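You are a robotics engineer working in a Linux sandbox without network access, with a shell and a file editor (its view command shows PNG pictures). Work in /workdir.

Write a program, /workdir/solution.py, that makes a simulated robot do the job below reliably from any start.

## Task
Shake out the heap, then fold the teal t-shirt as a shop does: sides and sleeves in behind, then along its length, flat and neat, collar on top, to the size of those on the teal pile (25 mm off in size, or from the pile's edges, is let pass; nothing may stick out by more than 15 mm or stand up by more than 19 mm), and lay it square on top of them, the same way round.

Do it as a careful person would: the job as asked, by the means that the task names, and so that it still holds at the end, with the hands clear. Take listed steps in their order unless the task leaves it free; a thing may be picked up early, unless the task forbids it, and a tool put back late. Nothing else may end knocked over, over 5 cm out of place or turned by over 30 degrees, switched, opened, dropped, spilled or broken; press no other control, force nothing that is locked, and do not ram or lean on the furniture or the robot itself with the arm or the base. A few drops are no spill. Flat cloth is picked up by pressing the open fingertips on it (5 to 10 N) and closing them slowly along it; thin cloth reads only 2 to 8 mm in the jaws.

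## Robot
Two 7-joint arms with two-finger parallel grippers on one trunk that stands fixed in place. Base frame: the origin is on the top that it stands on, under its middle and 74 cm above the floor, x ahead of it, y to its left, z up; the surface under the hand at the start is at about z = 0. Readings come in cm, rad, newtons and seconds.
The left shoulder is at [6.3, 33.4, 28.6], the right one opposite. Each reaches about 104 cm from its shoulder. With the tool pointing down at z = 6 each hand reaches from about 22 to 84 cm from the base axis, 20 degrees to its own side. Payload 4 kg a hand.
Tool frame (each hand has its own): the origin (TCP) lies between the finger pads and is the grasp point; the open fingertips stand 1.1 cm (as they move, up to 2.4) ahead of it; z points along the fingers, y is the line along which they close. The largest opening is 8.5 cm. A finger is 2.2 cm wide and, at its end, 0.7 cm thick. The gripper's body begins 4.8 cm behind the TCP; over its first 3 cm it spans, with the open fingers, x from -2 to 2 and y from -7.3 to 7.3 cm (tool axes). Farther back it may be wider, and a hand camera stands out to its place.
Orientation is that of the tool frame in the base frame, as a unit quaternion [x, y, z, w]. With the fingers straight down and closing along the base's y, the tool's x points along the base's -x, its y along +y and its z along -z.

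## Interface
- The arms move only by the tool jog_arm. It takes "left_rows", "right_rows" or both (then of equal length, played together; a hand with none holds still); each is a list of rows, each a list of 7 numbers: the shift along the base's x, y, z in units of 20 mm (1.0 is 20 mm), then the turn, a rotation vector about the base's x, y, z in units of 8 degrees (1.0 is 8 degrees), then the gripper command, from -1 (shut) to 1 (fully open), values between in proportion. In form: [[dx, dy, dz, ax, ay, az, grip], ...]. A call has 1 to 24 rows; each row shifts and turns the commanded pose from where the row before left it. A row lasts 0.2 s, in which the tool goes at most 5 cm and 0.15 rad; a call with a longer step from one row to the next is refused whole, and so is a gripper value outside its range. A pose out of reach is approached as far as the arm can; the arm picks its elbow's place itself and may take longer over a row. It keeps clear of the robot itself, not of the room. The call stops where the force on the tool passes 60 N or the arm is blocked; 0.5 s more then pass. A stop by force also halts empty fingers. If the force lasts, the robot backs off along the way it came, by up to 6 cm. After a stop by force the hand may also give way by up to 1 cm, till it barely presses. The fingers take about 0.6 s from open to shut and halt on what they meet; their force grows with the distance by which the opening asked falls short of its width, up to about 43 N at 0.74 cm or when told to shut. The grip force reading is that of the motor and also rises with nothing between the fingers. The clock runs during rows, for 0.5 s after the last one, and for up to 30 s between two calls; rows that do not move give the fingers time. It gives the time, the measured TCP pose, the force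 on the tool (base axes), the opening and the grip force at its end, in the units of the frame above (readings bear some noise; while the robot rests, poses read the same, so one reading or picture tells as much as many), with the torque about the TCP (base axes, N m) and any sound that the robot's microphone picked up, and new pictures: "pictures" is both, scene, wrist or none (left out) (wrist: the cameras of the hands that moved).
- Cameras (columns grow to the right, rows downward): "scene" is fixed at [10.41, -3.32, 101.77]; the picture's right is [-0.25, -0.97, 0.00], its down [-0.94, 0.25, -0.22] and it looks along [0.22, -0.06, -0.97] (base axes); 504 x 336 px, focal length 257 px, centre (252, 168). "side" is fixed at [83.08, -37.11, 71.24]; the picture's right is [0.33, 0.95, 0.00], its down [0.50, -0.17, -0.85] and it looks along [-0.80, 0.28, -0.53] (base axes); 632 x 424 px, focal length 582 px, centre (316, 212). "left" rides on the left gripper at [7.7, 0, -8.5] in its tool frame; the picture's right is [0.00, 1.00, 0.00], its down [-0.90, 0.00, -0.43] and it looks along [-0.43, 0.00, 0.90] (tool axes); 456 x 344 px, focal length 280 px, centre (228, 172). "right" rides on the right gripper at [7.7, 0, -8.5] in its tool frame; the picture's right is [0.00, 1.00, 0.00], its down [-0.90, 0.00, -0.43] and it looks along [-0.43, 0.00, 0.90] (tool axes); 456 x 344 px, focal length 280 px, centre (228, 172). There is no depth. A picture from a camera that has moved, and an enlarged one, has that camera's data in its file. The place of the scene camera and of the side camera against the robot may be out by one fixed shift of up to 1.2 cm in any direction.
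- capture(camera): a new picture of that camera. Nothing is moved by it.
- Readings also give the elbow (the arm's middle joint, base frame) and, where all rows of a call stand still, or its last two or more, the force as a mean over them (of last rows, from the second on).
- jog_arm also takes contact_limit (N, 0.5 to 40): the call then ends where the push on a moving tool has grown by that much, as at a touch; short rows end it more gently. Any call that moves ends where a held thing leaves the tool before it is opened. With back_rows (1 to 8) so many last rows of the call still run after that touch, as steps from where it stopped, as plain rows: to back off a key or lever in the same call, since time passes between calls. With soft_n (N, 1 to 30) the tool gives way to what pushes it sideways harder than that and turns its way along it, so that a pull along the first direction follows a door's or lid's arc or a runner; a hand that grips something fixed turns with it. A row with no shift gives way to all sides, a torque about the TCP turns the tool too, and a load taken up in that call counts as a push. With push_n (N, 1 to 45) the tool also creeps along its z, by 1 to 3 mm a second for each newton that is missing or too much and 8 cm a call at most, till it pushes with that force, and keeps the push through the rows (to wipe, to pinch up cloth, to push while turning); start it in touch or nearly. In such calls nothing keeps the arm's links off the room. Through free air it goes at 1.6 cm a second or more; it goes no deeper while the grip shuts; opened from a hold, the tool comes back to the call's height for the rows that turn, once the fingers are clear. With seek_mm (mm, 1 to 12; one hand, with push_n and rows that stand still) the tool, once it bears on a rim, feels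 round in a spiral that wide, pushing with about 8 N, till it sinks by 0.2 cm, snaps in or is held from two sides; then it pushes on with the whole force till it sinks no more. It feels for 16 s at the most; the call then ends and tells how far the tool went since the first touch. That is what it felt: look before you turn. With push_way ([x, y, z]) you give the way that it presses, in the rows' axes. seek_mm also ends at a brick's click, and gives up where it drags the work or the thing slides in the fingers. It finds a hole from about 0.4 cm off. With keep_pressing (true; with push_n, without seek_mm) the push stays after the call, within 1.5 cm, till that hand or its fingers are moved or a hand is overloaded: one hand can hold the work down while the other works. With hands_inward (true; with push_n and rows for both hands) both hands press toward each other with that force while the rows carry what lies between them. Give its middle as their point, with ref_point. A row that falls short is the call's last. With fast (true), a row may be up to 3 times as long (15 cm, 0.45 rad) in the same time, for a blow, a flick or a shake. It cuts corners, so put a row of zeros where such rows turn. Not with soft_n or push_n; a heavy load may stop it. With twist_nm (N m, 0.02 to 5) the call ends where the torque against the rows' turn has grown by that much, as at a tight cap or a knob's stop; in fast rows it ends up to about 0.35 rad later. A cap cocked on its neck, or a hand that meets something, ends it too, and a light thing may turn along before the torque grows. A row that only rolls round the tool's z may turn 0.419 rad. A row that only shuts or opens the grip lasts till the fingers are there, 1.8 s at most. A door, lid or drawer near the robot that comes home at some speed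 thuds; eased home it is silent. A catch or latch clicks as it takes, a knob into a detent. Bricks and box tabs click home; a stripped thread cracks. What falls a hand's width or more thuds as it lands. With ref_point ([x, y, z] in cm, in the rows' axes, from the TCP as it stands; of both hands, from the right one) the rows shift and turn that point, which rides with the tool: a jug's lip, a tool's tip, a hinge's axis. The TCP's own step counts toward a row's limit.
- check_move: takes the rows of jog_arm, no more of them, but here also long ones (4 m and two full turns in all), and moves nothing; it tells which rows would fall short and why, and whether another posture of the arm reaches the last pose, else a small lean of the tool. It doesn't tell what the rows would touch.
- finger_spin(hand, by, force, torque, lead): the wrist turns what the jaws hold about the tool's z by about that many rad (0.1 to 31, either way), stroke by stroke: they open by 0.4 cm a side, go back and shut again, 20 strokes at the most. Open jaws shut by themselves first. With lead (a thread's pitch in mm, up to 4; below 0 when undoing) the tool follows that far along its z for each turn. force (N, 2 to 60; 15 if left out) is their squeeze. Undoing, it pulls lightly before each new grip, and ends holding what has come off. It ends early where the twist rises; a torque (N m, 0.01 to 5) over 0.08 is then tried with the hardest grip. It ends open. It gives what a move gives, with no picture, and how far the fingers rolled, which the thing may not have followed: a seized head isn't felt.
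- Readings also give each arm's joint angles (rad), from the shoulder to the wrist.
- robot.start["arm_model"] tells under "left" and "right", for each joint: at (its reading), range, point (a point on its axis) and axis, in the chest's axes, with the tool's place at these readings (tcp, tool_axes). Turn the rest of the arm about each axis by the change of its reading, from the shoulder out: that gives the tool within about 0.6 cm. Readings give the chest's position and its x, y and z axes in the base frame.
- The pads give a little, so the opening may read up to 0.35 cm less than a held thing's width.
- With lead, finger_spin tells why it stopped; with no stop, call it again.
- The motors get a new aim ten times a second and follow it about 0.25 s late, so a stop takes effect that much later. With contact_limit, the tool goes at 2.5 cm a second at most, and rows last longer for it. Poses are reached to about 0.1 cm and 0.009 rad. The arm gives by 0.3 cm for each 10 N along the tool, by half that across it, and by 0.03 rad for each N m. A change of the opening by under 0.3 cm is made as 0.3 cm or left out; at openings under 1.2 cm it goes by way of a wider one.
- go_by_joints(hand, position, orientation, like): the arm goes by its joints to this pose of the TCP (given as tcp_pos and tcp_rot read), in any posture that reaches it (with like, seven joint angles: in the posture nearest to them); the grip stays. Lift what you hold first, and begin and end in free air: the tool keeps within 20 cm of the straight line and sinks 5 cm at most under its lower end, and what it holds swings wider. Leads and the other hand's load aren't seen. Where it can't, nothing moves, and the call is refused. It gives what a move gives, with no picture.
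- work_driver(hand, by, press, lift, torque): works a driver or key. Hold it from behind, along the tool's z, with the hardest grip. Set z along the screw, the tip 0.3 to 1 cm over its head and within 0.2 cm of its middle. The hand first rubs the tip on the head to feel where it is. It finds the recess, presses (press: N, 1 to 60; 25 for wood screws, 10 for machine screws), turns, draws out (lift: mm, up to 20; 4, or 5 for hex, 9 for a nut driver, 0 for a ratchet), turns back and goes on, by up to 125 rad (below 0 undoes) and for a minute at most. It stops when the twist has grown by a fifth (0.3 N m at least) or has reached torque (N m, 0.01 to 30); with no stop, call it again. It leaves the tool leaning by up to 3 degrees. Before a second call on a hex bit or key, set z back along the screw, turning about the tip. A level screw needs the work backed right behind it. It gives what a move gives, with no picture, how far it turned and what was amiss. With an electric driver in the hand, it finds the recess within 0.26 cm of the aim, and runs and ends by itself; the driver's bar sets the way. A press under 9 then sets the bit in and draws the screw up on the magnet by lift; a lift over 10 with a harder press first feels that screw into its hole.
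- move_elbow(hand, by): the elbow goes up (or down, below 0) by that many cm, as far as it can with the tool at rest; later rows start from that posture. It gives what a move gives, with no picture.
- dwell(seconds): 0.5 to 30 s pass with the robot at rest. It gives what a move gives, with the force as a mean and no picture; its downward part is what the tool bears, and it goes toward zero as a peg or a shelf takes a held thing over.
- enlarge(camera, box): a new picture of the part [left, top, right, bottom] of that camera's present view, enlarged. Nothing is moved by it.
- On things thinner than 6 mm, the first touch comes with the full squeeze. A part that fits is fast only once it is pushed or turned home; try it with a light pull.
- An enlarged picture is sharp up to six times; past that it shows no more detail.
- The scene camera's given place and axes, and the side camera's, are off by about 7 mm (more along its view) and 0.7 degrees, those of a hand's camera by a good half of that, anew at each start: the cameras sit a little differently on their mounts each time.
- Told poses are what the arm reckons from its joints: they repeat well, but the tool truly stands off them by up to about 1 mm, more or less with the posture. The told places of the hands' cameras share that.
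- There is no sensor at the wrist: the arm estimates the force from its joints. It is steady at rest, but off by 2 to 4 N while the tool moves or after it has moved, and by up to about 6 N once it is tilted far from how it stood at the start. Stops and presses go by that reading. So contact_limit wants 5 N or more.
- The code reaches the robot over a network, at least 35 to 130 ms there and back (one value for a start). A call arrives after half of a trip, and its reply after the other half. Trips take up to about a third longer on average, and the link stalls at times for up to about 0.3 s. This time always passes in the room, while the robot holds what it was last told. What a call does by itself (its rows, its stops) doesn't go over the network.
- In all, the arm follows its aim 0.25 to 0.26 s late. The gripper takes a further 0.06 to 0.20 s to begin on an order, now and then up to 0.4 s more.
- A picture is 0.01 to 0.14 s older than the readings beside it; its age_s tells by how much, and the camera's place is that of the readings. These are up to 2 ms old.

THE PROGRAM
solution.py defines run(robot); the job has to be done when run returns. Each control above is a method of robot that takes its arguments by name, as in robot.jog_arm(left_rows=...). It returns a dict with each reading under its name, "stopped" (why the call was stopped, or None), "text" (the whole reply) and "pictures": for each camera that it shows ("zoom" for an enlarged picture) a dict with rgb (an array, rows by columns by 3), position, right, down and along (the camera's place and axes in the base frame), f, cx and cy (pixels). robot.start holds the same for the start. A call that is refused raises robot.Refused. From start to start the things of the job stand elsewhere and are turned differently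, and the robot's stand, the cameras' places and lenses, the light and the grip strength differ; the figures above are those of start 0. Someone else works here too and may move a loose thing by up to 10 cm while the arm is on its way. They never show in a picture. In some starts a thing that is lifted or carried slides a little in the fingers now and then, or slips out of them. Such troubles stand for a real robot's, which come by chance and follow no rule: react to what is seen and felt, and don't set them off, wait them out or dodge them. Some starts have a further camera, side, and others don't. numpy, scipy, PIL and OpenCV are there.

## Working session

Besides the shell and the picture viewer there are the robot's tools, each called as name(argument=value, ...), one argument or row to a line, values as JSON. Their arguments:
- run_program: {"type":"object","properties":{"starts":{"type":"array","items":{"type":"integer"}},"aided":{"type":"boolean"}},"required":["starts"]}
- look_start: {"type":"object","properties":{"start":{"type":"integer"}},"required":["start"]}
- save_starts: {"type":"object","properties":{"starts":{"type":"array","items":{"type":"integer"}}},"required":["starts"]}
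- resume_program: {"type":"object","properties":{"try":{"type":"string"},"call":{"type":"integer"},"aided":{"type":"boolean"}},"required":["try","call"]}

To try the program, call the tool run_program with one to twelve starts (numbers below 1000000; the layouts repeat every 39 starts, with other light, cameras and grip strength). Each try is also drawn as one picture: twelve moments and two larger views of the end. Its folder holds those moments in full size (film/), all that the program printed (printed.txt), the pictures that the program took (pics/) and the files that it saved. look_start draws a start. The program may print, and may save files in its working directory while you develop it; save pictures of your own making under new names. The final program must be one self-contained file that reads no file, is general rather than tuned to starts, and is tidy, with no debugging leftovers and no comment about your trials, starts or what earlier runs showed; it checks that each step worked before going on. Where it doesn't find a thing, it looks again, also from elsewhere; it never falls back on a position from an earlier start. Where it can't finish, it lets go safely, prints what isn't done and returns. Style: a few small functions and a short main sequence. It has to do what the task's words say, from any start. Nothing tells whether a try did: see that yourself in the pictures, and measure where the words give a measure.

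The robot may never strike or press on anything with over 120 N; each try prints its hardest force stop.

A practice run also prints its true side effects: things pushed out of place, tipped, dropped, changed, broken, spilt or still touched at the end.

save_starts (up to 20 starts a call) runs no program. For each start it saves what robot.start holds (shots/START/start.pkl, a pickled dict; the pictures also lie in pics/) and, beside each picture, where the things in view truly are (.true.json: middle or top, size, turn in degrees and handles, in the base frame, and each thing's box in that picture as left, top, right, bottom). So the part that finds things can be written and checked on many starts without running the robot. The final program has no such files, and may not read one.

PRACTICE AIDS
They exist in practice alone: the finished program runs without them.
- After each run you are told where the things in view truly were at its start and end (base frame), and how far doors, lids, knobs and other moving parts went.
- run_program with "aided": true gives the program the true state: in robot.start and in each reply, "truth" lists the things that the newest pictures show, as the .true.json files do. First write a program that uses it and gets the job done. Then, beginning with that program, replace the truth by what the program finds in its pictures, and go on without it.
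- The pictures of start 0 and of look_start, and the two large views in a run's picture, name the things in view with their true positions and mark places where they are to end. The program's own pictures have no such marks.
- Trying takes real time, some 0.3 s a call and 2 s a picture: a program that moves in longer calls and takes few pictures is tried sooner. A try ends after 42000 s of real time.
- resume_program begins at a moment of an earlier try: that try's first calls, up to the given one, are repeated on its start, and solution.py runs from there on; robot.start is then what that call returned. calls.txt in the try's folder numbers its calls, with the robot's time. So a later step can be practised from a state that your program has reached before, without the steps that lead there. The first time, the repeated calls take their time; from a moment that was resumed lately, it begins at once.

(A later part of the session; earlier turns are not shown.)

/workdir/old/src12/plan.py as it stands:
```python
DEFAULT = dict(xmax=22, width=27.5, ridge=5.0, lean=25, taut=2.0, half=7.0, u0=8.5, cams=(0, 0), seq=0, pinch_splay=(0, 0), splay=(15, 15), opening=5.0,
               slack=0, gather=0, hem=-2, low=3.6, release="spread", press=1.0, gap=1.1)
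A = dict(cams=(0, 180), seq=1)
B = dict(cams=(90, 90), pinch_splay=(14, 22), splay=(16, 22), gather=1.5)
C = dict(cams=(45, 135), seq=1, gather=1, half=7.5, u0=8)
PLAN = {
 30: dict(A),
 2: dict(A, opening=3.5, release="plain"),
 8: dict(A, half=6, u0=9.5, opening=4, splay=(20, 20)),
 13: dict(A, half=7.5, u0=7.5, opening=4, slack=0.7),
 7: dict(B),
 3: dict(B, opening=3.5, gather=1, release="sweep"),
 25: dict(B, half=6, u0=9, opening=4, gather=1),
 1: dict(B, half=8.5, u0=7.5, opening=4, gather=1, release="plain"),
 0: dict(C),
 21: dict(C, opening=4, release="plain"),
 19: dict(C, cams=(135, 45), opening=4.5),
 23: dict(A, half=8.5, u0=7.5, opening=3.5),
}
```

```bash
cd /workdir; cat src/core.py
```

```text
"""Shake out a heaped t-shirt, fold it like those on the pile and lay it on top of them.

Lengths are in cm and headings in degrees from the base's x. Places on the shirt are (u, v): u runs
from the collar's points to the hem and v from the middle to the side.
"""
from types import SimpleNamespace

import cv2
import numpy as np
from scipy import ndimage, optimize
from scipy.spatial.transform import Rotation

HANDS = ("left", "right")
SIDE = {"left": 1, "right": -1}
UP = np.array([0.0, 0.0, 1.0])
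CELL = 0.3
CORNER = np.array([0.0, -90.0])

LENGTH, HALF_HEM = 67.5, 22.7
COLLAR = [(2.0, -9.7), (0.0, -7.7), (1.7, -4.5), (2.2, 0.0), (1.7, 4.5), (0.0, 7.7), (2.0, 9.7)]
SLEEVE = [(28.2, -25.5), (29.8, -29.6), (18.5, -35.2), (16.5, -34.8), (6.8, -20.8), (4.5, -15.5)]


class Trouble(Exception):
    """A step did not work."""


# ---------------------------------------------------------------- geometry

def unit(v):
    return np.asarray(v, float) / (np.linalg.norm(v) + 1e-12)


def way(heading):
    return np.array([np.cos(np.radians(heading)), np.sin(np.radians(heading)), 0.0])


def bearing(v):
    return np.degrees(np.arctan2(v[1], v[0]))


def at_height(p, z=0.0):
    return np.array([p[0], p[1], z], float)


def tool(fingers, camera):
    """Tool orientation from the way the fingers point and the side that the camera is on."""
    z = unit(fingers)
    y = unit(np.cross(z, camera))
    return Rotation.from_matrix(np.column_stack([np.cross(y, z), y, z]))


def posture(hand, p, rot):
    """Joint angles that reach a pose with the elbow on top."""
    side, axes, upper, fore = SIDE[hand], rot.as_matrix(), 42.08, 31.44
    wrist = np.asarray(p, float) - 30.95 * axes[:, 2] - [6.0, 33.0 * side, 28.57]
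    d, swing = np.linalg.norm(wrist), np.arctan2(wrist[1], wrist[0])
    q4 = np.arccos(np.clip((d * d - upper ** 2 - fore ** 2) / (2 * upper * fore), -1, 1))
    q2 = np.arccos(wrist[2] / d) - np.arctan2(fore * np.sin(q4), upper + fore * np.cos(q4))
    m = Rotation.from_euler("ZY", [swing, q2 + q4]).as_matrix().T @ axes * [-1, -1, 1]
    q5, q6, q7 = np.arctan2(m[1, 2], m[0, 2]), np.arccos(np.clip(m[2, 2], -1, 1)), np.arctan2(m[2, 1], -m[2, 0])
    if abs(q5) > 2.2:
        q5, q6, q7 = q5 - np.pi * np.sign(q5), -q6, q7 - np.pi * np.sign(q7)
    return np.array([-side * swing, q2, 0.0, q4, side * q5, q6, side * q7])


def aim(hand, p, rot, lean=0, level=False):
    """The orientation nearest to rot, leant outward by lean, that the arm can hold at p.

    rot may be the camera's heading, for fingers that point down. With level, the jaws' line stays as it is if it can.
    """
    rot = rot if isinstance(rot, Rotation) else tool(-UP, way(rot))
    outward = np.cross(unit([p[0] - 6.0, p[1] - 33.0 * SIDE[hand], 0.0]), UP)
    tilts = [(rot.apply([0, 1, 0]), t) for t in sorted(range(-45, 46, 3), key=abs) if level]
    tilts += [(outward, t) for t in sorted(range(-60, 125, 3), key=lambda t: abs(t - lean))]
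    best = (-np.inf, None)
    for axis, tilt in tilts:
        tilted = Rotation.from_rotvec(axis * np.radians(tilt)) * rot
        q = posture(hand, p, tilted)
        room = min(2.44 - q[3], q[3] - 0.52, 1.92 - abs(q[5]), q[1] + 0.8)
        if room >= 0:
            return tilted
        best = max(best, (room, tilted), key=lambda b: b[0])
    return best[1]


def view_pose(eye, target, top=(1.0, 0.0, 0.0)):
    """Tool pose that puts a hand camera at eye, looking at target."""
    along = unit(np.subtract(target, eye))
    rot = tool(along, top) * Rotation.from_euler("y", 25.5, degrees=True)
    return np.asarray(eye, float) - rot.apply([7.7, 0.0, -8.5]), rot


def meeting_point(lines):
    """The point nearest to lines given as (point, direction)."""
    across = [np.eye(3) - np.outer(unit(d), unit(d)) for _, d in lines]
    return np.linalg.solve(sum(across), sum(a @ p for a, (p, _) in zip(across, lines)))


# ---------------------------------------------------------------- seeing

def colours(pic):
    """Masks of the cloth, print included, and of the print's yellow, and the brightness."""
    r, g, b = cv2.split(cv2.GaussianBlur(np.asarray(pic["rgb"], np.float32), (0, 0), 0.9) + 1.5)
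    teal = (r < 0.70 * g) & (b > 0.72 * g) & (b < 1.5 * g)
    teal = ndimage.binary_opening(teal)
    cloth = ndimage.binary_fill_holes(teal)
    return cloth, cloth & (r > 1.25 * b) & (g > 1.15 * b), g


def rays(pic, cols, rows):
    a, b = (np.asarray(cols) + 0.5 - pic["cx"]) / pic["f"], (np.asarray(rows) + 0.5 - pic["cy"]) / pic["f"]
    return np.multiply.outer(a, pic["right"]) + np.multiply.outer(b, pic["down"]) + pic["along"]


def largest(mask):
    labels, count = ndimage.label(mask)
    return labels == 1 + np.argmax(np.bincount(labels.ravel())[1:]) if count else mask


class Plan:
    """A picture redrawn as seen from straight above, true for what lies at height z."""

    def __init__(self, pic, z=0.5):
        self.eye = np.asarray(pic["position"], float)
        x, y = np.meshgrid(CORNER[0] + CELL * np.arange(310), CORNER[1] + CELL * np.arange(560), indexing="ij")
        self.xyz = np.stack([x, y, np.full_like(x, z)], -1)
        d = self.xyz - self.eye
        depth = np.maximum(d @ pic["along"], 1e-3)
        cols, rows = (np.float32(pic[c] - 0.5 + pic["f"] * (d @ pic[axis]) / depth) for c, axis in (("cx", "right"), ("cy", "down")))
        cloth, yellow, light = (cv2.remap(np.float32(m), cols, rows, cv2.INTER_LINEAR) for m in colours(pic))
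        self.cloth, self.yellow, self.light = cloth > 0.5, yellow > 0.5, light
        self.seen = light > 0

    def keep(self, mask):
        """Take only the largest piece of cloth within mask for the shirt."""
        self.seen &= mask | ~self.cloth
        self.cloth = largest(self.cloth & mask)
        self.yellow &= self.cloth
        if self.cloth.sum() * CELL ** 2 < 150:
            raise Trouble("the shirt is not in sight")
        return self

    def keep_pile(self):
        """Take only the piece of cloth that is most like a rectangle with the print on it."""
        labels, _ = ndimage.label(self.cloth)
        printed = np.nonzero(np.bincount(labels[self.yellow], minlength=1) * CELL ** 2 > 25)[0]
        fill = {k: (labels == k).sum() / np.prod(cv2.minAreaRect(np.argwhere(labels == k))[1]) for k in printed}
        if max(fill.values(), default=0) < 0.88:
            raise Trouble("the pile is not in sight")
        return self.keep(labels == max(fill, key=fill.get))

    def inside(self, box, margin):
        d = self.xyz - box.middle
        return ((abs(d @ way(box.heading)) < box.length / 2 + margin)
                & (abs(d @ way(box.heading + 90)) < box.width / 2 + margin))

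    def sample(self, image, points):
        cells = (np.asarray(points)[..., :2] - CORNER) / CELL
        return ndimage.map_coordinates(image, np.moveaxis(cells, -1, 0), order=1, output=float)

    def rim(self):
        return self.xyz[self.cloth & ~ndimage.binary_erosion(self.cloth)]

    def edge(self, start, direction):
        """Where the cloth ends on the way from a point on it."""
        line = start + np.outer(np.arange(0, 90, 0.1), direction)
        return line[np.argmax(self.sample(np.float32(self.cloth), line) < 0.5)]

    def fit(self, outline, headings):
        """Where a part of the shirt's outline lies best: origin, heading of u and how well, up to 1."""
        outline = np.asarray(outline, float)
        run = np.r_[0, np.cumsum(np.linalg.norm(np.diff(outline, axis=0), axis=1))]
        points = np.column_stack([np.interp(np.linspace(0, run[-1], int(run[-1] / 0.7)), run, c) for c in outline.T])
        inward = np.gradient(points, axis=0) @ [[0, -1], [1, 0]] / 0.7
        depth = CELL * (ndimage.distance_transform_edt(self.cloth) - ndimage.distance_transform_edt(~self.cloth))
        depth = ndimage.gaussian_filter(depth, 1)

        def score(origins, heading):
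            axes = np.array([way(heading), way(heading + 90)])[:, :2]
            on, within = (self.sample(depth, origins[..., None, :2] + (points + s * inward) @ axes) for s in (0, 1))
            return (np.clip(2 * (within - on), 0, 1) / (1 + (on / 0.7) ** 2)).mean(-1)

        rim, found = self.rim(), []
        for heading in headings:
            origins = np.concatenate([rim - p @ [way(heading), way(heading + 90)] for p in points[7::16]])
            scores = score(origins, heading)
            found.append((scores.max(), np.r_[origins[scores.argmax(), :2], heading]))
        first = max(found, key=lambda f: f[0])[1]
        best = optimize.minimize(lambda p: -score(p[:2], p[2]), first, method="Nelder-Mead",
                                 options={"initial_simplex": first + np.vstack([np.zeros(3), np.diag([0.5, 0.5, 2])]), "xatol": 0.05, "fatol": 1e-3})
        return at_height(best.x), best.x[2], -best.fun


def lowest_ray(pic, holder):
    """The line of sight to the lowest tip of the cloth that hangs from holder."""
    cloth = colours(pic)[0]
    rows, cols = np.nonzero(cloth)
    d, to_holder = rays(pic, cols, rows), at_height(holder - pic["position"])
    points = d * (to_holder @ to_holder / np.maximum(d @ to_holder, 1e-6))[:, None]
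    cloth[rows, cols] = np.linalg.norm(points[:, :2] - to_holder[:2], axis=1) < 24
    hanging = largest(cloth)[rows, cols]
    if hanging.sum() < 300:
        raise Trouble("no cloth hangs from the hand")
    points = points[hanging]
    return np.asarray(pic["position"], float), points[points[:, 2] < points[:, 2].min() + 0.7].mean(0) - 0.4 * UP


def box_round(plan):
    """The smallest rectangle round the cloth; its heading points from the collar past the print."""
    middle, size, turn = cv2.minAreaRect(np.float32(plan.xyz[plan.cloth][:, :2]))
    middle, heading = at_height(middle), turn + (90 if size[1] > size[0] else 0)
    if plan.yellow.any() and (plan.xyz[plan.yellow].mean(0) - middle) @ way(heading) < 0:
        heading += 180
    return SimpleNamespace(middle=middle, heading=bearing(way(heading)), length=max(size), width=min(size))


def table_end(plan, axis, span):
    """Where the bright table top gives way to the floor, going forward (axis 0) or right (axis 1)."""
    across = plan.xyz[..., 1 - axis]
    light = np.where(plan.seen & ~plan.cloth & (across > span[0]) & (across < span[1]), plan.light, np.nan)
    known = np.isfinite(light).sum(1 - axis) > 20
    places = plan.xyz[..., axis].mean(1 - axis)[known]
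    profile = np.nanmedian(np.compress(known, light, axis), 1 - axis)
    drop = np.gradient(ndimage.gaussian_filter1d(profile, 2)) * (1 if axis else -1)
    return places[np.argmax(np.where(abs(places) > 45, drop, 0))]
```

```bash
cd /workdir; cat src/arms.py
```

```text
# ---------------------------------------------------------------- moving

def grip_for(opening):
    return opening / 4.25 - 1


def tip_ahead(opening):
    """How far the fingertips stand ahead of the TCP."""
    return 1.1 + 1.3 * np.sqrt(1 - (opening / 8.5) ** 2)


class Arms:
    """The two arms. A leg of a move maps hands to (place, orientation or camera heading, grip)."""

    def __init__(self, robot):
        self.robot, self.state = robot, robot.start
        self.grip = {hand: 1.0 for hand in HANDS}
        self.wish = {hand: self.rot(hand) for hand in HANDS}

    def pos(self, hand):
        return np.array(self.state[hand + "_tcp_pos"], float)

    def rot(self, hand):
        return Rotation.from_quat(self.state[hand + "_tcp_rot"])

    def go(self, hand, p, rot):
        self.wish[hand], rot = rot, aim(hand, p, rot)
        self.state = self.robot.go_by_joints(hand=hand, position=[float(c) for c in p], orientation=rot.as_quat().tolist(),
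                                             like=posture(hand, p, rot).tolist())

    def jog(self, rows, may_stop=False, **options):
        self.state = self.robot.jog_arm(**{hand + "_rows": np.array(r, float).tolist() for hand, r in rows.items()}, **options)
        self.grip.update({hand: r[-1][6] for hand, r in rows.items()})
        if self.state["stopped"] and not may_stop:
            raise Trouble(self.state["stopped"])

    def move(self, *legs, step=4.5):
        hands = [hand for hand in HANDS if any(hand in leg for leg in legs)]
        now = {hand: (self.pos(hand), self.rot(hand), self.grip[hand]) for hand in hands}
        rows = {hand: [] for hand in hands}
        for leg in legs:
            changes, count = {}, 1
            for hand in hands:
                before = (now[hand][0], self.wish[hand], now[hand][2])
                p, self.wish[hand], grip = (*leg.get(hand, ()), *before[len(leg.get(hand, ())):])
                rot = aim(hand, p, self.wish[hand])
                shift, turn = np.subtract(p, now[hand][0]), (rot * now[hand][1].inv()).as_rotvec(degrees=True)
                changes[hand], now[hand] = np.r_[shift / 2, turn / 8], (np.asarray(p, float), rot, grip)
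                count = max(count, int(np.ceil(max(np.linalg.norm(shift) / step, np.linalg.norm(turn) / 8))))
            for hand in hands:
                rows[hand] += [[*changes[hand] / count, now[hand][2]]] * count
        for first in range(0, len(rows[hands[0]]), 24):
            self.jog({hand: rows[hand][first:first + 24] for hand in hands})
        for hand in hands:
            if np.linalg.norm(self.pos(hand) - now[hand][0]) > 2.5:
                note("SHORT", hand=hand, want=now[hand][0], text=self.state["text"])

    def set_grip(self, hands, grip):
        self.jog({hand: [[0] * 6 + [grip]] for hand in hands}, may_stop=True)

    def squeeze(self, hands):
        """Shut anew where the fingers have halted on the cloth's bulk."""
        for opening in V.regrip:
            weak = [hand for hand in hands if self.state[hand + "_grasp_force"] < 16]
            if weak:
                self.jog({hand: [[0] * 6 + [grip] for grip in (grip_for(opening), -1)] for hand in weak}, may_stop=True)
                note("regrip", opening=opening)

    def feel_height(self, hand, p):
        """The height of what lies under p, by touch."""
        self.move({hand: (at_height(p, 14), 0, -1)})
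        self.jog({hand: [[0, 0, -0.25, 0, 0, 0, -1]] * 24}, may_stop=True, contact_limit=6)
        height = self.pos(hand)[2] - tip_ahead(0)
        self.move({hand: (at_height(p, 20),)})
        return height

    def picture(self, hand):
        return self.robot.capture(camera=hand)["pictures"][hand]

    def look(self, hand, eye, target, top=(1.0, 0.0, 0.0), grip=1.0):
        self.move({hand: (*view_pose(eye, target, top), grip)})
        return self.picture(hand)

    def check_hold(self, hands):
        for hand in hands:
            if self.state[hand + "_width"] < 0.1:
                raise Trouble(f"the {hand} hand holds no cloth")

    def pinch(self, targets, opening=5.0, level=0.3, force=7):
        """Press the open fingertips on the cloth at each hand's (place, orientation) and draw them together."""
        start = grip_for(opening)
        poses = {hand: (at_height(p, level + tip_ahead(opening) + 0.4), rot) for hand, (p, rot) in targets.items()}
        self.move({hand: (p + 7 * UP, aim(hand, p, rot, level=True), start) for hand, (p, rot) in poses.items()})
        self.move({hand: (p,) for hand, (p, _) in poses.items()}, step=2.5)
        gaps = [*np.linspace(opening, V.last, 1 + int((opening - V.last) / 0.8))[1:], 0]
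        self.jog({hand: [[0] * 6 + [grip_for(gap)] for gap in gaps] for hand in targets}, push_n=force, push_way=[0, 0, -1])
        self.squeeze(targets)
        self.check_hold(targets)

    def release(self, hands, sweep=None, opening=3.5, rise=16):
        """Let go; with sweep, the fingers lay the held edge over that way as they leave."""
        self.set_grip(hands, grip_for(opening))
        aside = {hand: self.pos(hand) + (0 if sweep is None else sweep[hand]) for hand in hands}
        self.move({hand: (aside[hand],) for hand in hands}, {hand: (aside[hand] + 6 * UP,) for hand in hands},
                  {hand: (aside[hand] + rise * UP + 0.4 * rise * way(0),) for hand in hands}, step=2.5)

    def shake(self, hands, times):
        self.jog({hand: [[0, 0, dz, 0, 0, 0, -1] for dz in (-3.5, 0, 3.5, 0) * times] for hand in hands}, fast=True)
        self.check_hold(hands)

    def stretch(self, most):
        """Draw the right hand away until the cloth between the hands is taut, then ease it."""
        self.jog({"right": [[0, -0.5, 0, 0, 0, 0, -1]] * most}, may_stop=True, contact_limit=5)
        self.check_hold(HANDS)
        return self.pos("right")[1] + 1.0
```

```bash
cd /workdir; cat src/main.py
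```

```text
# ---------------------------------------------------------------- looking round

def find_pile(arms):
    """The pile's rectangle, the height of its top and the table's far end."""
    for x, y in ((38, 26), (46, 8), (34, 44), (50, 26)):
        try:
            middle = box_round(Plan(arms.look("left", [x, y, 70], [x - 2, y, 0]), 3.0).keep_pile()).middle
            break
        except Trouble:
            continue
    else:
        raise Trouble("no pile of folded shirts is in sight")
    top = arms.feel_height("left", middle)
    pic = arms.look("left", at_height(middle, 58) + [2, 0, 0], middle - [6, 0, 0])
    pile = box_round(Plan(pic, top - 0.7).keep_pile())
    pile.top, pile.far = top, table_end(Plan(pic, 0.0), 0, (pile.middle[1] - 45, pile.middle[1] - 20))
    pile.hem_y = pile.middle[1] - 23
    return pile


def see_shirt(pic, pile, z=0.5):
    plan = Plan(pic, z)
    pile_seen = SimpleNamespace(**vars(pile))
    pile_seen.middle = pile.middle + (pile.middle - at_height(plan.eye)) * 0.5 * pile.top / (plan.eye[2] - pile.top)
    return plan.keep(~plan.inside(pile_seen, 1.5))


def overview(arms, pile):
    y = pile.hem_y - 33
    arms.move({"left": ([42, pile.middle[1] + 6, 38], 0, 1), "right": ([44, min(y, -25), 38], 0, -1)})
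    plan = see_shirt(arms.look("right", [39, y, 73], [37, y, 0], grip=-1), pile)
    arms.go("right", [46, -40, 36], -20)
    return plan


def find_tip(arms, pile, middle):
    """A place just inside the end of cloth that sticks out farthest from the heap, and the way that it points."""
    eye = np.array([max(middle[0], 34), middle[1], 55])
    plan = see_shirt(arms.look("right", eye, at_height(middle) - [3, 0, 0], at_height(eye) - [6, -33, 0]), pile, 1.0)
    middle, rim = plan.xyz[plan.cloth].mean(0), plan.rim()
    reach = np.linalg.norm(rim - middle, axis=1)
    tip = rim[np.linalg.norm(rim - rim[reach.argmax()], axis=1) < 1.5].mean(0)
    out = unit(tip - middle)
    return tip - 2.8 * out, bearing(out)


def facing(hand, p, heading):
    """Of heading and its opposite, the one that puts the camera on the side away from the arm's base."""
    outward = bearing(np.subtract(p, [6, 33 * SIDE[hand], 0]))
    return outward + (heading - outward + 90) % 180 - 90


def find_collar(plan, shoulders=((3.5, -13), (3.5, 13))):
    """The middle of the collar's points, the way to the hem and the way to the far side."""
    origin, heading, score = plan.fit([shoulders[0], *COLLAR, shoulders[1]], range(66, 115, 3))
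    note("collar", neck=origin + 2.2 * way(heading), heading=heading, score=score, yellow=plan.yellow.sum() * CELL ** 2)
    if score < 0.55:
        raise Trouble("the collar does not lie open")
    return origin, way(heading), way(heading - 90)


# ---------------------------------------------------------------- shaking out

def level_hand(heading):
    return tool(way(heading), -UP)


def lift_heap(arms, pile):
    plan = overview(arms, pile)
    arms.go("left", [58, 40, 27], level_hand(-100))
    p, heading = find_tip(arms, pile, plan.xyz[plan.cloth].mean(0))
    arms.pinch({"right": (p, facing("right", p, heading))})
    arms.move({"right": (at_height(p, 20),)}, {"right": ([44, -8, 60], 30)}, {"right": ([45, -8, 99], 30)})
    arms.shake(["right"], 1)


def catch_lowest(arms):
    """Take the hanging cloth's lowest tip with the left hand; gives the hanging length."""
    holder, ahead = arms.pos("right"), way(-88)
    for _ in range(3):
        arms.move({"left": ([59, 16, 27], level_hand(-115), 1)})
        first = lowest_ray(arms.picture("left"), holder)
        arms.move({"left": (sum(first) - 17 * ahead + 1.8 * UP, level_hand(-88))})
        tip = meeting_point([first, lowest_ray(arms.picture("left"), holder)])
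        note("tip", first=sum(first), tip=tip)
        if np.linalg.norm(tip - sum(first)) < 14:
            arms.move({"left": (tip - 9 * ahead + 2 * UP,)}, {"left": (tip + 0.5 * ahead + 2 * UP,)}, step=3)
            arms.set_grip(["left"], -1)
            arms.squeeze(["left"])
            if arms.state["left_width"] > 0.1:
                return np.linalg.norm(holder - tip)
            arms.move({"left": (tip - 15 * ahead, level_hand(-88), 1)})
    raise Trouble("the lowest tip was not caught")


def lay_diagonal(arms, pile, length):
    """Shake the shirt between both hands, lay it down toward the robot and free the right hand."""
    x0, left = min(55, pile.far - 10), pile.hem_y - 1
    x1, right = max(22, x0 - 30), left - min(68, length - 7)

    def both(x, z):
        return {"left": ([x, left, z], 70), "right": ([x, right, z], 0)}

    arms.move({"right": ([44, (right - 8) / 2, 80], 10), "left": ([46, left, 42], tool([0.4, -0.8, -1], way(80)))}, both(x0, 54))
    arms.shake(HANDS, 1)
    arms.move(both(x0 - 1, 44), both(x1, 13))
    arms.set_grip(["right"], 0.2)
    arms.move({"right": ([x1 + 6, right + 4, 30], -10, 1)})
    return see_shirt(arms.look("right", [x0 - 3, right + 26, 54], [x0 - 9, right + 26, 0]), pile)


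def along_y(left, right, camera=-90, rise=0.0):
    """Legs for two hands that hold a line of the shirt across the robot."""
    return lambda x, z: {"left": ([x, left, z + rise], camera), "right": ([x, right, z], -90)}


def take_shoulder(arms, pile, plan):
    """With the hem's corner in the left hand, take the shoulder on the same side and lift both."""
    origin, heading, score = plan.fit(SLEEVE, range(90, 181, 3))
    note("diagonal", neck=origin + 2.2 * way(heading), heading=heading, score=score, yellow=plan.yellow.sum() * CELL ** 2)
    if score < 0.55:
        raise Trouble("no sleeve lies open")
    p, left = origin + 8.8 * way(heading) + 21 * way(heading - 90), pile.hem_y - 1
    arms.pinch({"right": (p, heading - 180)})
    arms.move({"right": (p + [-3, -6, 18], heading - 190), "left": ([33, left, 26], 70)}, along_y(left, left - 54, 70, 1.5)(44, 59))
    return along_y(left, arms.stretch(9), 70, 1.5)


def draw_over_edge(arms, pile, both, x, sweep=0.0):
    """Shake the shirt by the held line and draw it over the table's far edge, so that it lies flat with that line at x."""
    arms.move(both(46, 58))
    arms.shake(HANDS, 1)
    arms.move(both(pile.far + 8, 54), both(pile.far + 9, 27), both(pile.far - 11, 20), both(x + 3, 7), both(x, 3.5))
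    arms.release(HANDS, {hand: sweep * way(180) for hand in HANDS})
    return overview(arms, pile)


def take_far_line(arms, pile, plan, half):
    """Pinch the flat shirt at the shoulder and the hem, half from its middle, and lift that line."""
    origin, u, far = find_collar(plan, ((4.3, -15), (3.5, 13)))
    side = plan.edge(plan.edge(origin + 30 * u + 5 * far, u) - 8 * u, far)
    half = min(half, pile.far - 4 - max(origin[0], side[0] - HALF_HEM))
    on_line = side - (HALF_HEM + 0.3 - half) * far
    shoulder = origin + (0.42 * half) * u + half * far
    u = unit(on_line - shoulder)
    hem = plan.edge(on_line - 8 * u, u) - 2.5 * u
    length, left = np.linalg.norm(hem - shoulder), pile.hem_y - 2.5
    note("line", side=side, shoulder=shoulder, hem=hem, length=length)
    if not 50 < length < 63:
        raise Trouble("the shirt does not lie flat")
    arms.pinch({"left": (hem, bearing(-u)), "right": (shoulder, bearing(-u))})
    slack = along_y(left, left - length + 1)
    arms.move(slack((shoulder[0] + hem[0]) / 2 - 6, 20), slack(48, 57))
    return along_y(left, left - length - V.taut)


# ---------------------------------------------------------------- folding

def pitched(heading, camera, pitch):
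    """Fingers down and then turned toward heading by pitch."""
    return Rotation.from_rotvec(-np.radians(pitch) * way(heading + 90)) * tool(-UP, way(camera))


def sleeve_end(plan, pile, origin, u, far):
    """The place to pinch the far sleeve: just inside its tip, or short of the table's edge."""
    cloth = plan.xyz[plan.cloth]
    cloth = cloth[(cloth[:, 0] < pile.far - 2.5) & ((cloth - origin) @ u < 34)]
    along, out = (cloth - origin) @ u, (cloth - origin) @ far
    tip = along[out > out.max() - 1.5]
    return origin + min(tip.min() + 2.5, tip.mean()) * u + (out.max() - (2.6 if np.ptp(tip) < 9 else 1.3)) * far


def fold_far_side(arms, pile, plan):
    origin, u, far = find_collar(plan, ((4.3, -15), (3.0, 12)))
    near = [plan.edge(origin + d * u, -far) for d in (9, 59)]
    corner = plan.edge(plan.edge(origin + 40 * u + 14 * far, u) - 2.8 * u, far)
    grips = {"right": sleeve_end(plan, pile, origin, u, far), "left": corner - 2.2 * far}
    note("half", near=[(n - origin) @ far for n in near], grips=[[(p - origin) @ u, (p - origin) @ far] for p in grips.values()])
    heading = bearing(near[1] - near[0]) - 90
    far = way(heading)
    arms.pinch({hand: (p, heading - 90) for hand, p in grips.items()})
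    beyond = {hand: (p - near[0]) @ far - V.width for hand, p in grips.items()}

    def both(turn):
        leg = {}
        for hand, p in grips.items():
            r = beyond[hand] - V.short * turn / 180
            shift = (r * np.cos(np.radians(turn)) - beyond[hand]) * far
            leg[hand] = (at_height(p + shift, 3.2 + turn / 200 + 0.8 * max(r, 4) * np.sin(np.radians(turn))), pitched(heading, heading - 90, V.lean * turn / 180))
        return leg

    arms.move(*[both(turn) for turn in range(30, 181, 30)], step=3.5)
    peek("side", ("side",))
    arms.release(HANDS, {hand: -V.sweep * far for hand in HANDS}, 2.5)
    return overview(arms, pile)


def abreast(middle, z, heading, half, camera=90, pitch=0, apart=0):
    """A leg for two hands side by side across heading; their cameras are turned from it by camera, their wrists leant apart."""
    return {hand: (at_height(middle, z) + SIDE[hand] * half * way(heading + 90),
                   Rotation.from_euler("x", -SIDE[hand] * apart, degrees=True) * pitched(heading, heading + camera, pitch)) for hand in HANDS}


def fold_length(arms, pile, plan):
    """Take the strip's hem, draw the strip up to the pile and lay the hem on the shoulders."""
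    origin, u, far = find_collar(plan)
    sides = {d: [plan.edge(origin + d * u + 6 * s * far * (s > 0), s * far) for s in (1, -1)] for d in (8, 14, 22, 44, 54, 62)}
    note("strip", widths=[np.linalg.norm(a - b) for a, b in sides.values()], mids=[((a + b) / 2 - origin) @ far for a, b in sides.values()])
    low = np.mean(sides[62], 0)
    u = unit(low - np.mean(sides[8], 0))
    half, camera = (V.hem_half, 90) if V.hem == "u" else (np.linalg.norm(np.subtract(*sides[62])) / 2 - V.hem_open / 2 + 0.6, V.hem_cam)
    grips = abreast(low, 0, bearing(-u), half, camera, V.hem_tilt)
    grips = {hand: (plan.edge(p, u) - (V.hem_open / 2 - 0.8 if V.hem == "u" else 2.0) * u, rot) for hand, (p, rot) in grips.items()}
    note("hem", ends=[(p - origin) @ u for p, _ in grips.values()])
    arms.move({hand: (p + 16 * UP, rot) for hand, (p, rot) in grips.items()})
    arms.pinch(grips, V.hem_open, 0.6)
    y = max(pile.middle[1] - 53, -23)
    x = min(39 + 0.5 * (y + 23), 43, pile.far - 17)

    def both(middle, z, heading=-90, pitch=0, apart=14):
        return abreast(middle, z, heading, half, camera, pitch, apart)

    arms.move(both([x + 1, low[1] + 8], 15), both([x + 2, y + 46], 32, pitch=-10))
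    peek("drawn")
    arms.move(both([x + 1, y + 35], 30), both([x, y + 26], 26), both([x, y + 18], 21), step=3.5)
    origin, u, far = find_collar(see_shirt(arms.picture("left"), pile, 0.7), ((3.0, -12), (3.0, 12)))
    arms.move(both(origin + (V.hem_at + 7) * u, 12, bearing(-u), -5, 8), both(origin + (V.hem_at + 3) * u, 4.2, bearing(-u), -V.hem_lean, 3), step=3)
    peek("hem", ("side",))
    arms.release(HANDS, {hand: -V.hem_sweep * u for hand in HANDS}, 2.5 if V.hem == "u" else 4.5, rise=7)
    arms.move({"right": ([36, -42, 22], 0, 1), "left": ([46, y + 16, 22], 0, 1)})
    return see_shirt(arms.look("left", at_height(origin + 12 * u + 2 * far, 46), origin + 12 * u - 3 * far), pile, 1.0)


def lay_on_pile(arms, pile, plan):
    """Take all layers at the shoulders, lift the folded shirt and lay it on the pile, front up."""
    origin, u, far = find_collar(plan)
    sides = {d: [plan.edge(origin + d * u, s * far) for s in (1, -1)] for d in (8, 14, 20, 26)}
    note("packet", widths=[np.linalg.norm(a - b) for a, b in sides.values()], mids=[((a + b) / 2 - origin) @ far for a, b in sides.values()])
    middle, heading = origin + far * ((np.mean(sides[8] + sides[14], 0) - origin) @ far), bearing(-u)

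    def both(p, z, heading, pitch=0, apart=12):
        return abreast(p, z, heading, V.half, 90, pitch, apart)

    arms.move({"left": both(middle + 8 * u, 14, heading)["left"]})
    arms.pinch(both(middle + (V.outer + V.opening / 2) * u, 0, heading, -V.tilt, 0), V.opening, 1.2, V.force)
    peek("clamp", ("side",))
    e, top, hang = way(pile.heading), pile.top, V.hang
    end = pile.middle + 18.1 * e
    arms.move(both(middle + 12 * u + 4 * far, 15, heading), both([48, middle[1] + 24], top + hang - 3, 0.7 * heading), step=3.5)
    peek("lifted")
    arms.move(both([52, pile.middle[1] - 8], top + hang + 3, 0.3 * heading, 10), both(end + V.beyond * e, top + hang + 3, pile.heading, 20), step=3)
    peek("over", ("side",))
    last = end - V.rest * e
    pitch = np.clip(2 * (last[0] - 25), 0, V.pitch)
    arms.move(both(end + (V.beyond - 1) * e, top + hang - 1.5, pile.heading, 20), both(end + (V.beyond - 9) * e, top + hang - 9, pile.heading, 25),
              both(last + 4 * e, top + 8.5, pile.heading, pitch, 5), both(last, top + V.low, pile.heading, pitch, 3), step=2.5)
    peek("put", ("side",))
    arms.release(HANDS, {hand: -V.put_sweep * e for hand in HANDS}, V.put_open)


def pat_down(arms, pile, gap=1.3):
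    """Pat the folds along both sides and the far end with the open fingertips."""
    e, n, z = way(pile.heading), way(pile.heading + 90), pile.top + tip_ahead(8.5) + gap
    legs = []
    spots = [(x, 12, 90) for x in (-10, -5.8, 7, 11.2)] + [(16.5, 9, 0)]
    for x, half, camera in spots:
        def both(h):
            return {hand: (at_height(pile.middle + x * e + SIDE[hand] * half * n, z + h), pile.heading + camera, 1) for hand in HANDS}
        if not legs:
            arms.move(both(14))
        legs += [both(6), both(0), both(0), both(6)]
    arms.move(*legs, step=3)
    arms.move(both(16))


def do_job(robot):
    arms = Arms(robot)
    arms.go("right", [45, -50, 45], 0)
    arms.go("left", [44, 12, 48], -20)
    pile = find_pile(arms)
    note("pile", pile=pile)
    lift_heap(arms, pile)
    length = catch_lowest(arms)
    note("caught", length=length)
    plan = lay_diagonal(arms, pile, length)
    near = np.clip(pile.far - 52, 15, 22)
    plan = draw_over_edge(arms, pile, take_shoulder(arms, pile, plan), near)
    if plan.yellow.sum() * CELL ** 2 < 20:
        plan = draw_over_edge(arms, pile, take_far_line(arms, pile, plan, 20.2), near)
    plan = draw_over_edge(arms, pile, take_far_line(arms, pile, plan, V.ridge), near, V.ridge_sweep)
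    plan = fold_far_side(arms, pile, plan)
    plan = fold_length(arms, pile, plan)
    lay_on_pile(arms, pile, plan)
    inspect(arms, pile, "end")
```

```bash
cd /workdir; cat src/dev.py; cat src/ident.py | cut -c1-300; cat src/plan.py
```

```text
# ================================================================ development only
import sys, time, pickle
V = SimpleNamespace()
def L(*a):
    with open("log.txt", "a") as f: print(*a, file=f)
def fmt(x):
    if isinstance(x, SimpleNamespace): return "{" + " ".join(f"{k}={fmt(v)}" for k, v in vars(x).items()) + "}"
    try: return str(np.round(np.asarray(x, float), 2 if np.ndim(x) == 0 else 1).tolist())
    except Exception: return str(x)
def note(tag, **k):
    L("##", tag, " ".join(f"{a}={fmt(b)}" for a, b in k.items()))
    if tag == "pile":
        L("## true", [(t["centre"], t["yaw"]) for t in SPY.piles or []])
class Spy:
    def __init__(s, robot):
        s.r = robot; s.start = robot.start; s.Refused = robot.Refused; s.n = 0; s.t0 = time.time(); s.truth = None; s.piles = None; s.tag = None; s.last = robot.start
    def __getattr__(s, name):
        def call(**k):
            fr, st = sys._getframe(1), []
            while fr and fr.f_code.co_name not in ("run", "do_job"):
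                st.append(fr.f_code.co_name); fr = fr.f_back
            st = [x for x in st[::-1] if x not in ("jog", "picture")]
            r = getattr(s.r, name)(**k); s.n += 1
            T = r.get("truth") or []
            for t in T:
                if t["name"] == "teal t-shirt": s.truth = t
            P = [t for t in T if t["name"].startswith("folded")]
            if P: s.piles = P
            if name in ("capture", "enlarge"):
                tag = (s.tag or "-".join(st[:2])) + "_" + k["camera"]
                pic = r["pictures"]["zoom" if name == "enlarge" else k["camera"]]
                t = s.truth
                L(f"{s.n} PIC {tag}", *([t["own_corners"], "neck", t["neck"], "open", t["lies_open"], "top", t["top_z"], "box", t["corners"]] if t else []))
            else:
                s.last = r
                L(f"{s.n} {'/'.join(st)} t={r['t']} real={time.time()-s.t0:.0f}", *[f"| {r[h+'_tcp_pos']} F{r[h+'_force']} w{r[h+'_width']}/{r[h+'_grasp_force']}" for h in HANDS], "STOP " + r["stopped"] if r.get("stopped") else "")
            return r
        return call
def peek(tag, cams=("scene", "side")):
    SPY.tag = tag
    for c in cams:
        try: SPY.capture(camera=c)
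        except SPY.Refused: pass
    SPY.tag = None
def inspect(arms, pile, tag):
    m = pile.middle
    arms.move({"right": ([42, -25, 35], 10, 1), "left": ([42, m[1] + 4, 35], 0, 1)})
    for i, dx in enumerate((-4, 8)):
        SPY.tag = f"{tag}{i}"; arms.look("left", [m[0] + dx, m[1], 50], [m[0] - 6 + dx / 3, m[1], 0])
    peek(tag, ("side",))
    arms.move({"right": ([m[0] + 2, m[1] - 44, 26], tool([0, 0.5, -1], [0, -1, 0]))})
    SPY.tag = tag + "low"; arms.look("right", [m[0] + 2, m[1] - 46, 11], [m[0], m[1], 2], [0, 0, -1]); SPY.tag = None
    arms.move({"right": ([42, -25, 35], -20, 1)})
def run(robot):
    global SPY
    SPY = Spy(robot); sid = ident(robot)
    vars(V).update(DEFAULT); vars(V).update(PLAN.get(sid, {})); L("start", sid, vars(V))
    try: (globals().get("test_job") or do_job)(SPY)
    except Trouble as e:
        L("TROUBLE", e); print("trouble", e); peek("trouble")
TAB = {0: [45.85, 3.22, 42.8, -45.82], 1: [43.41, 15.15, 43.07, -16.12], 2: [36.86, 39.98, 37.59, 1.73], 3: [43.07, 33.29, 36.89, -7.21], 4: [43.82, 13.88, 49.22, -23.18], 5: [49.42, 37.08, 45.38, -7.46], 6: [42.96, 43.7, 45.31, -8.19], 7: [41.95, 18.85, 43.34, -15.34], 8: [45.74, 4.85, 39.75, -23.1
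def ident(robot):
    s = robot.start; v = np.array(s["left_tcp_pos"][:2] + s["right_tcp_pos"][:2])
    return min(TAB, key=lambda i: np.linalg.norm(v - TAB[i]))
DEFAULT = dict(last=2.3, regrip=(1.0, 1.0), taut=2.0, ridge=14.3, ridge_sweep=0.0, width=27.0, short=4.0, lean=25, sweep=4.0,
               hem="u", hem_half=10.0, hem_open=5.0, hem_tilt=4, hem_at=4.5, hem_cam=0, hem_lean=12, hem_sweep=4.0,
               half=10.5, outer=1.0, opening=7.5, tilt=4, force=7, hang=31.0, beyond=1.0, rest=29.5, pitch=20, low=4.0, put_sweep=5.0, put_open=3.0)
PLAN = {
 0: {},
 19: dict(hem_tilt=0, tilt=0, opening=6.5),
 23: dict(hem_tilt=8, tilt=10, opening=7.5),
 6: dict(hem="v", hem_cam=180, hem_tilt=0, hem_open=6.0),
 21: dict(hem="v", hem_cam=180, hem_tilt=0, hem_open=7.0, half=9.6),
 13: dict(hem_at=6.0, opening=8.3, hem_open=6.0),
 12: dict(hem_sweep=0.0, put_sweep=0.0, sweep=0.0, hem_at=3.0),
 8: dict(ridge_sweep=3.0, hem_open=4.0, half=9.6),
 25: dict(hem_lean=25, pitch=30, put_open=4.5),
 30: dict(hem_lean=0, hem_sweep=6.0, pitch=5, put_sweep=7.0),
 2: dict(hem_at=7.5, opening=6.0, outer=0.0),
 7: dict(hem_half=11.0, half=11.5, force=10),
}
for i, sid in enumerate(PLAN):
    PLAN[sid].update(last=(2.3, 0.75)[i % 2], regrip=((0.45, 1.0), (0.7, 1.0), (1.0, 1.0))[i % 3])
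```

```bash
cd /workdir; ls runs | tail -30; ls tools; ls runs/015* | head -30; cat tools/rp.py; cat tools/fake.py
```

```text
012_start25
012_start3
012_start30
012_start7
012_start8
013_start0
014_start0
014_start12
014_start13
014_start19
014_start2
014_start21
014_start23
014_start25
014_start30
014_start6
014_start7
014_start8
015_start0
015_start12
015_start13
015_start19
015_start2
015_start21
015_start23
015_start25
015_start30
015_start6
015_start7
015_start8
build.sh
common.py
fake.py
faketruth.py
grips.py
hm.py
k0.py
lg.py
nth.py
pics.py
pk.py
rp.py
sheet.py
sheet2.py
stereo.py
t1.py
t2.py
runs/015_start0:
calls.txt
film
film.png
log.txt
pics
printed.txt
solution.py

runs/015_start12:
calls.txt
film
film.png
log.txt
pics
printed.txt
solution.py

runs/015_start13:
calls.txt
film
film.png
log.txt
pics
printed.txt
solution.py

runs/015_start19:
calls.txt
film
import sys,glob,os,re,json; sys.path.insert(0,os.path.dirname(__file__))
from common import *
def pics(run,sid):
    d=f'/workdir/runs/{int(run):03d}_start{sid}'
    files=sorted(f for f in glob.glob(d+'/pics/*.png') if not os.path.basename(f).startswith('000'))
    files.sort(key=lambda f:int(os.path.basename(f).split('_')[0]))
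    lines=[l for l in open(d+'/log.txt') if ' PIC ' in l]
    out=[]
    for f,l in zip(files,lines):
        m=re.match(r'(\d+) PIC (\S+) ?(.*)',l.strip()); t=None
        if m.group(3):
            mm=re.match(r'(\[\[.*?\]\]) neck (\[.*?\]) open (\S+) top (\S+) box (\[\[.*\]\])',m.group(3))
            if mm: t=dict(own_corners=json.loads(mm.group(1)),neck=json.loads(mm.group(2)),open=float(mm.group(3)),top=float(mm.group(4)),box=json.loads(mm.group(5)))
        out.append((m.group(2),f,t))
    return out
def sids(run): return sorted(int(f.split('start')[-1]) for f in glob.glob(f'/workdir/runs/{int(run):03d}_start*'))
if __name__=='__main__':
    # rp.py out ncol scale mode run sids(,|all) tagregex
    out,n,sc,mode,run,ss,pat=sys.argv[1],int(sys.argv[2]),float(sys.argv[3]),sys.argv[4],sys.argv[5],sys.argv[6],sys.argv[7]
    ims=[]
    for sid in (sids(run) if ss=='all' else ss.split(',')):
        for tag,f,t in pics(run,sid):
            if not re.search(pat,tag): continue
            c=load(f); pts=(t['own_corners']+[t['neck']]) if t else []
            if mode=='ortho':
                res=0.25/sc; im=ortho(c,0,85,-75,35,res); uv=[((35-p[1])/res,(85-p[0])/res) for p in pts]; im=grid(im,85,35,res)
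            else:
                k=sc*456/c['rgb'].shape[1]
                im=np.ascontiguousarray(cv2.resize(c['rgb'],None,fx=k,fy=k,interpolation=cv2.INTER_AREA if k<1 else cv2.INTER_CUBIC)); uv=[project(c,p)*k for p in pts]
            for i,p in enumerate(uv):
                if np.abs(p).max()<3000: cv2.circle(im,(int(p[0]),int(p[1])),2,[(255,0,0),(255,128,0),(255,0,255),(80,80,255),(255,255,255)][i],-1)
            cv2.putText(im,f"{sid} {tag} top={t['top'] if t else ''}",(3,14),0,0.45,(255,255,0),1)
            ims.append(im)
    save(out,tile(ims,n))
"""kinematic dry run with schematic pictures: checks that code runs, poses have margin and arms keep apart"""
import sys,pickle,numpy as np,os,json,glob,cv2
sys.path.insert(0,'/workdir/tools'); from common import project
from scipy.spatial.transform import Rotation as Rot
os.makedirs('/tmp/dry',exist_ok=True)
src=open('/workdir/solution.py').read()
LIM = np.array([3.05, 2.19, 3.05, 2.53, 3.05, 2.04, 3.05])
def layout(sid):
    T={'p':dict(centre={8:[50,37],25:[42.4,35]}.get(sid),yaw=88)}
    for f in glob.glob(f'/workdir/shots/{sid}/pics/*.true.json'):
        for t in json.load(open(f))['things']:
            if t['name']=='teal t-shirt': T['s']=t
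            elif t['name'].startswith('folded') and t['centre'][2]>2: T['p']=t
    return T
def balls(h,p,R):
    q=G['posture'](h,p,R); s=G['SIDE'][h]; M=R.as_matrix(); p=np.array(p); S=np.array([6,33*s,28.57]); az=-s*q[0]
    E=S+42.08*np.array([np.sin(q[1])*np.cos(az),np.sin(q[1])*np.sin(az),np.cos(q[1])]); W=p-30.95*M[:,2]
    o=[(a+(b-a)*t,r) for a,b,r in ((S*[1,1,0],S,4.6),(S,E,5.5),(E,W,4.8),(W,p-8*M[:,2],4.6)) for t in np.linspace(0,1,10)]
    o+=[(p+M@[7.7,0,-9.5],3),(p,1.5),(p+M@[0,4.5,-6],2.5),(p+M@[0,-4.5,-6],2.5)]
    return np.array([x[0] for x in o]),np.array([x[1] for x in o])
def stack():
    fr,st=sys._getframe(1),[]
    while fr: st.append(fr.f_code.co_name); fr=fr.f_back
    return st
TOP=[(2,-9.7),(0,-7.7),(1.7,-4.5),(2.2,0),(1.7,4.5),(0,7.7),(2,9.7)]
HALF=[(6.8,20.8),(17.3,36),(29.8,29.6),(28.4,24.3),(67.5,22.7)]
MIR=lambda l:[(u,-v) for u,v in l[::-1]]
STAGES=('lay_diagonal','draw_over_edge','fold_far_side','fold_length','lay_on_pile')
class R:
    dry=1
    class Refused(Exception): pass
    def __init__(s,sid):
        s.start=pickle.load(open(f'/workdir/shots/{sid}/start.pkl','rb')); s.s=dict(s.start); s.t=0; s.bad={}; T=layout(sid)
        s.p=np.array(T['p']['centre'][:2]); s.yaw=T['p']['yaw']-90; s.far=57+5*np.ceil((s.p[0]-37.5)/5)
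        s.heap=np.array(T['s']['centre'][:2]); s.tip=np.array(T['s']['own_corners'][2][:2]); s.rel={}; s.stage='heap'; s.drags=0; s.O=None
    def out(s): s.s=dict(s.s,t=round(s.t,1)); return s.s
    def flag(s,k,v,info):
        st=[x for x in stack() if x not in('flag','chk','jog_arm','call','jog','move','go_by_joints')]; i=max(i for i,x in enumerate(st) if x in('do_job','test_job')); k=('/'.join(st[:i][::-1][:3]),k)
        if k not in s.bad or v<s.bad[k][0]: s.bad[k]=(round(float(v),2),info)
    def chk(s):
        B={}
        for h in ('left','right'):
            p,R=s.s[h+'_tcp_pos'],Rot.from_quat(s.s[h+'_tcp_rot']); q=G['posture'](h,p,R); m=min((LIM-abs(q)).min(),q[3]-0.3); s.s[h+'_joint angles']=q.tolist()
            if s.t>7 and not m>0.03: s.flag('lim '+h,m if m==m else -9,(np.round(p).tolist(),np.round(q,1).tolist()))
            if s.t>7 and q[1]<-0.25 and s.s[h+'_width']==0.4 and 'overview' not in stack(): s.flag('q2 '+h,q[1],np.round(p).tolist())
            B[h]=balls(h,p,R); c,r=B[h]; g=(np.hypot(c[:,0],c[:,1])-r-np.where(c[:,2]<8,7,3)).min()
            if s.t>7 and g<3: s.flag('pole '+h,g,np.round(p).tolist())
            g=(np.linalg.norm(c[30:,None]-c[:10],axis=2)-r[30:,None]-r[:10]).min()
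            if g<3: s.flag('base '+h,g,np.round(p).tolist())
            g=(c[30:41,2]-r[30:41]).min()
            if g<1: s.flag('table '+h,g,np.round(p).tolist())
        g=(np.linalg.norm(B['left'][0][:,None]-B['right'][0],axis=2)-B['left'][1][:,None]-B['right'][1]); ij=np.unravel_index(g.argmin(),g.shape); g=g.min()
        if g<3 and s.t>7: s.flag('arms',g,[np.round(s.s[h+'_tcp_pos']).tolist() for h in B]+[int(i) for i in ij])
    def go_by_joints(s,hand,position,orientation,like=None):
        s.s=dict(s.s); s.s[hand+'_tcp_pos']=position; s.s[hand+'_tcp_rot']=orientation; s.t+=4; s.chk(); return s.out()
    def jog_arm(s,**k):
        s.s=dict(s.s); n=max(len(k.get(h+'_rows') or []) for h in ('left','right')); assert 0<n<=24
        if 'contact_limit' in k: n=n*5//9
        for i in range(n):
            for h in ('left','right'):
                rows=k.get(h+'_rows')
                if not rows: continue
                r=np.array(rows[i]); f=3 if k.get('fast') else 1
                assert np.linalg.norm(r[:3])*2<=5*f and np.radians(np.linalg.norm(r[3:6])*8)<=0.15*f and -1<=r[6]<=1,r
                s.s[h+'_tcp_pos']=(np.array(s.s[h+'_tcp_pos'])+2*r[:3]).round(3).tolist()
                s.s[h+'_tcp_rot']=(Rot.from_rotvec(np.radians(8*r[3:6]))*Rot.from_quat(s.s[h+'_tcp_rot'])).as_quat().tolist()
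                if s.s[h+'_width']<=0.4 and r[6]>-0.9 and 'set_grip' in stack():
                    st=stack(); p=np.array(s.s[h+'_tcp_pos'][:2])
                    for name in STAGES:
                        if name in st: s.stage=name; s.rel[h]=p; s.drags+=(name=='draw_over_edge' and h=='right'); break
                s.s[h+'_width']=max(0.4,(r[6]+1)*4.25); s.s[h+'_grasp_force']=30
            s.chk()
        s.t+=0.5+0.2*n; return s.out()
    def capture(s,camera):
        if camera not in('left','right'): return dict(s.out(),pictures={camera:None})
        R_=Rot.from_quat(s.s[camera+'_tcp_rot']); p=np.array(s.s[camera+'_tcp_pos'])
        c=dict(position=p+R_.apply([7.7,0,-8.5]),right=R_.apply([0,1,0]),down=R_.apply([-0.9023,0,-0.4311]),along=R_.apply([-0.4311,0,0.9023]),f=280,cx=228,cy=172)
        im=np.full((344,456,3),(70,55,30),np.uint8); way=G['way']; TEAL=(40,125,130); YEL=(220,190,70)
        def poly(P,col):
            P=np.array(P,float); P=np.concatenate([a+(b-a)*np.linspace(0,1,20)[:,None] for a,b in zip(P,np.roll(P,-1,0))]); P=P[(P-c['position'])@c['along']>2]
            if len(P)>2: cv2.fillPoly(im,[np.int32(np.clip(project(c,P),-4000,4000)*8-4)],col,shift=3)
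        def shirt(O,h,out,z,up=0):
            f=lambda l:[np.minimum(np.r_[O[:2],z]+u*way(h)+v*way(h+90),[s.far+1,99,99]) for u,v in l]
            poly(f(out),TEAL)
            if up: poly(f([(24,-8),(28.5,-8),(28.5,8),(24,8)]),YEL)
        poly([(-10,s.p[1]-97,0),(s.far,s.p[1]-97,0),(s.far,s.p[1]+25,0),(-10,s.p[1]+25,0)],(190,190,180))
        shirt(s.p-18.6*way(s.yaw)[:2],s.yaw,TOP+[(4,14.3),(37.2,14.3),(37.2,-14.3),(4,-14.3)],3.9,1)
        L=np.array(s.s['right_tcp_pos']); st=stack(); rect=lambda l:TOP+[(4,13.5),(l,13.5),(l,-13.5),(4,-13.5)]
        if 'catch_lowest' in st: poly([L,L+[9,0,-40],L+[6,0,-62],L+[4,3,-71],L+[-8,0,-55],L+[-7,0,-30]],TEAL)
        elif s.stage=='heap':
            a=G['bearing'](s.tip-s.heap); poly([np.r_[s.tip,0]]+[np.r_[s.heap,0]+11*way(a+t) for t in range(30,340,20)],TEAL)
        elif s.stage=='lay_diagonal': shirt(s.rel['right']+[19,9],137,TOP+HALF+MIR(HALF),0.3)
        elif s.stage=='draw_over_edge' and s.drags<3: shirt(s.rel['right']+[19,-8.8],91,TOP+[(6.8,21),(67.5,22.7)]+MIR(HALF),0.3,s.drags==2)
        elif s.stage=='draw_over_edge': s.O=s.rel['right']+[13,-6]; shirt(s.O,90,TOP+[(4,13.5),(67.5,13.5)]+MIR(HALF),0.3)
        elif s.stage=='fold_far_side' and 'overview' in st: shirt(s.O,90,rect(67.5),0.3)
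        elif s.stage=='fold_far_side': s.O=L[:2]+[9,-18]; shirt(s.O,87,rect(36),0.3)
        elif s.stage=='fold_length': shirt(s.O,87,rect(36),0.6)
        else: shirt(s.p-18.3*way(s.yaw)[:2],s.yaw,rect(36.5),6,1)
        return dict(s.out(),pictures={camera:dict(c,rgb=im)})
    def dwell(s,seconds): s.t+=seconds; return s.out()
os.chdir('/tmp/dry')
for sid in map(int,sys.argv[1:]):
    open('log.txt','w'); G={}; exec(src,G); r=R(sid); G['run'](r); print('start',sid,'time',round(r.t),r.stage)
    for k,v in r.bad.items(): print('   ',k,v)
```

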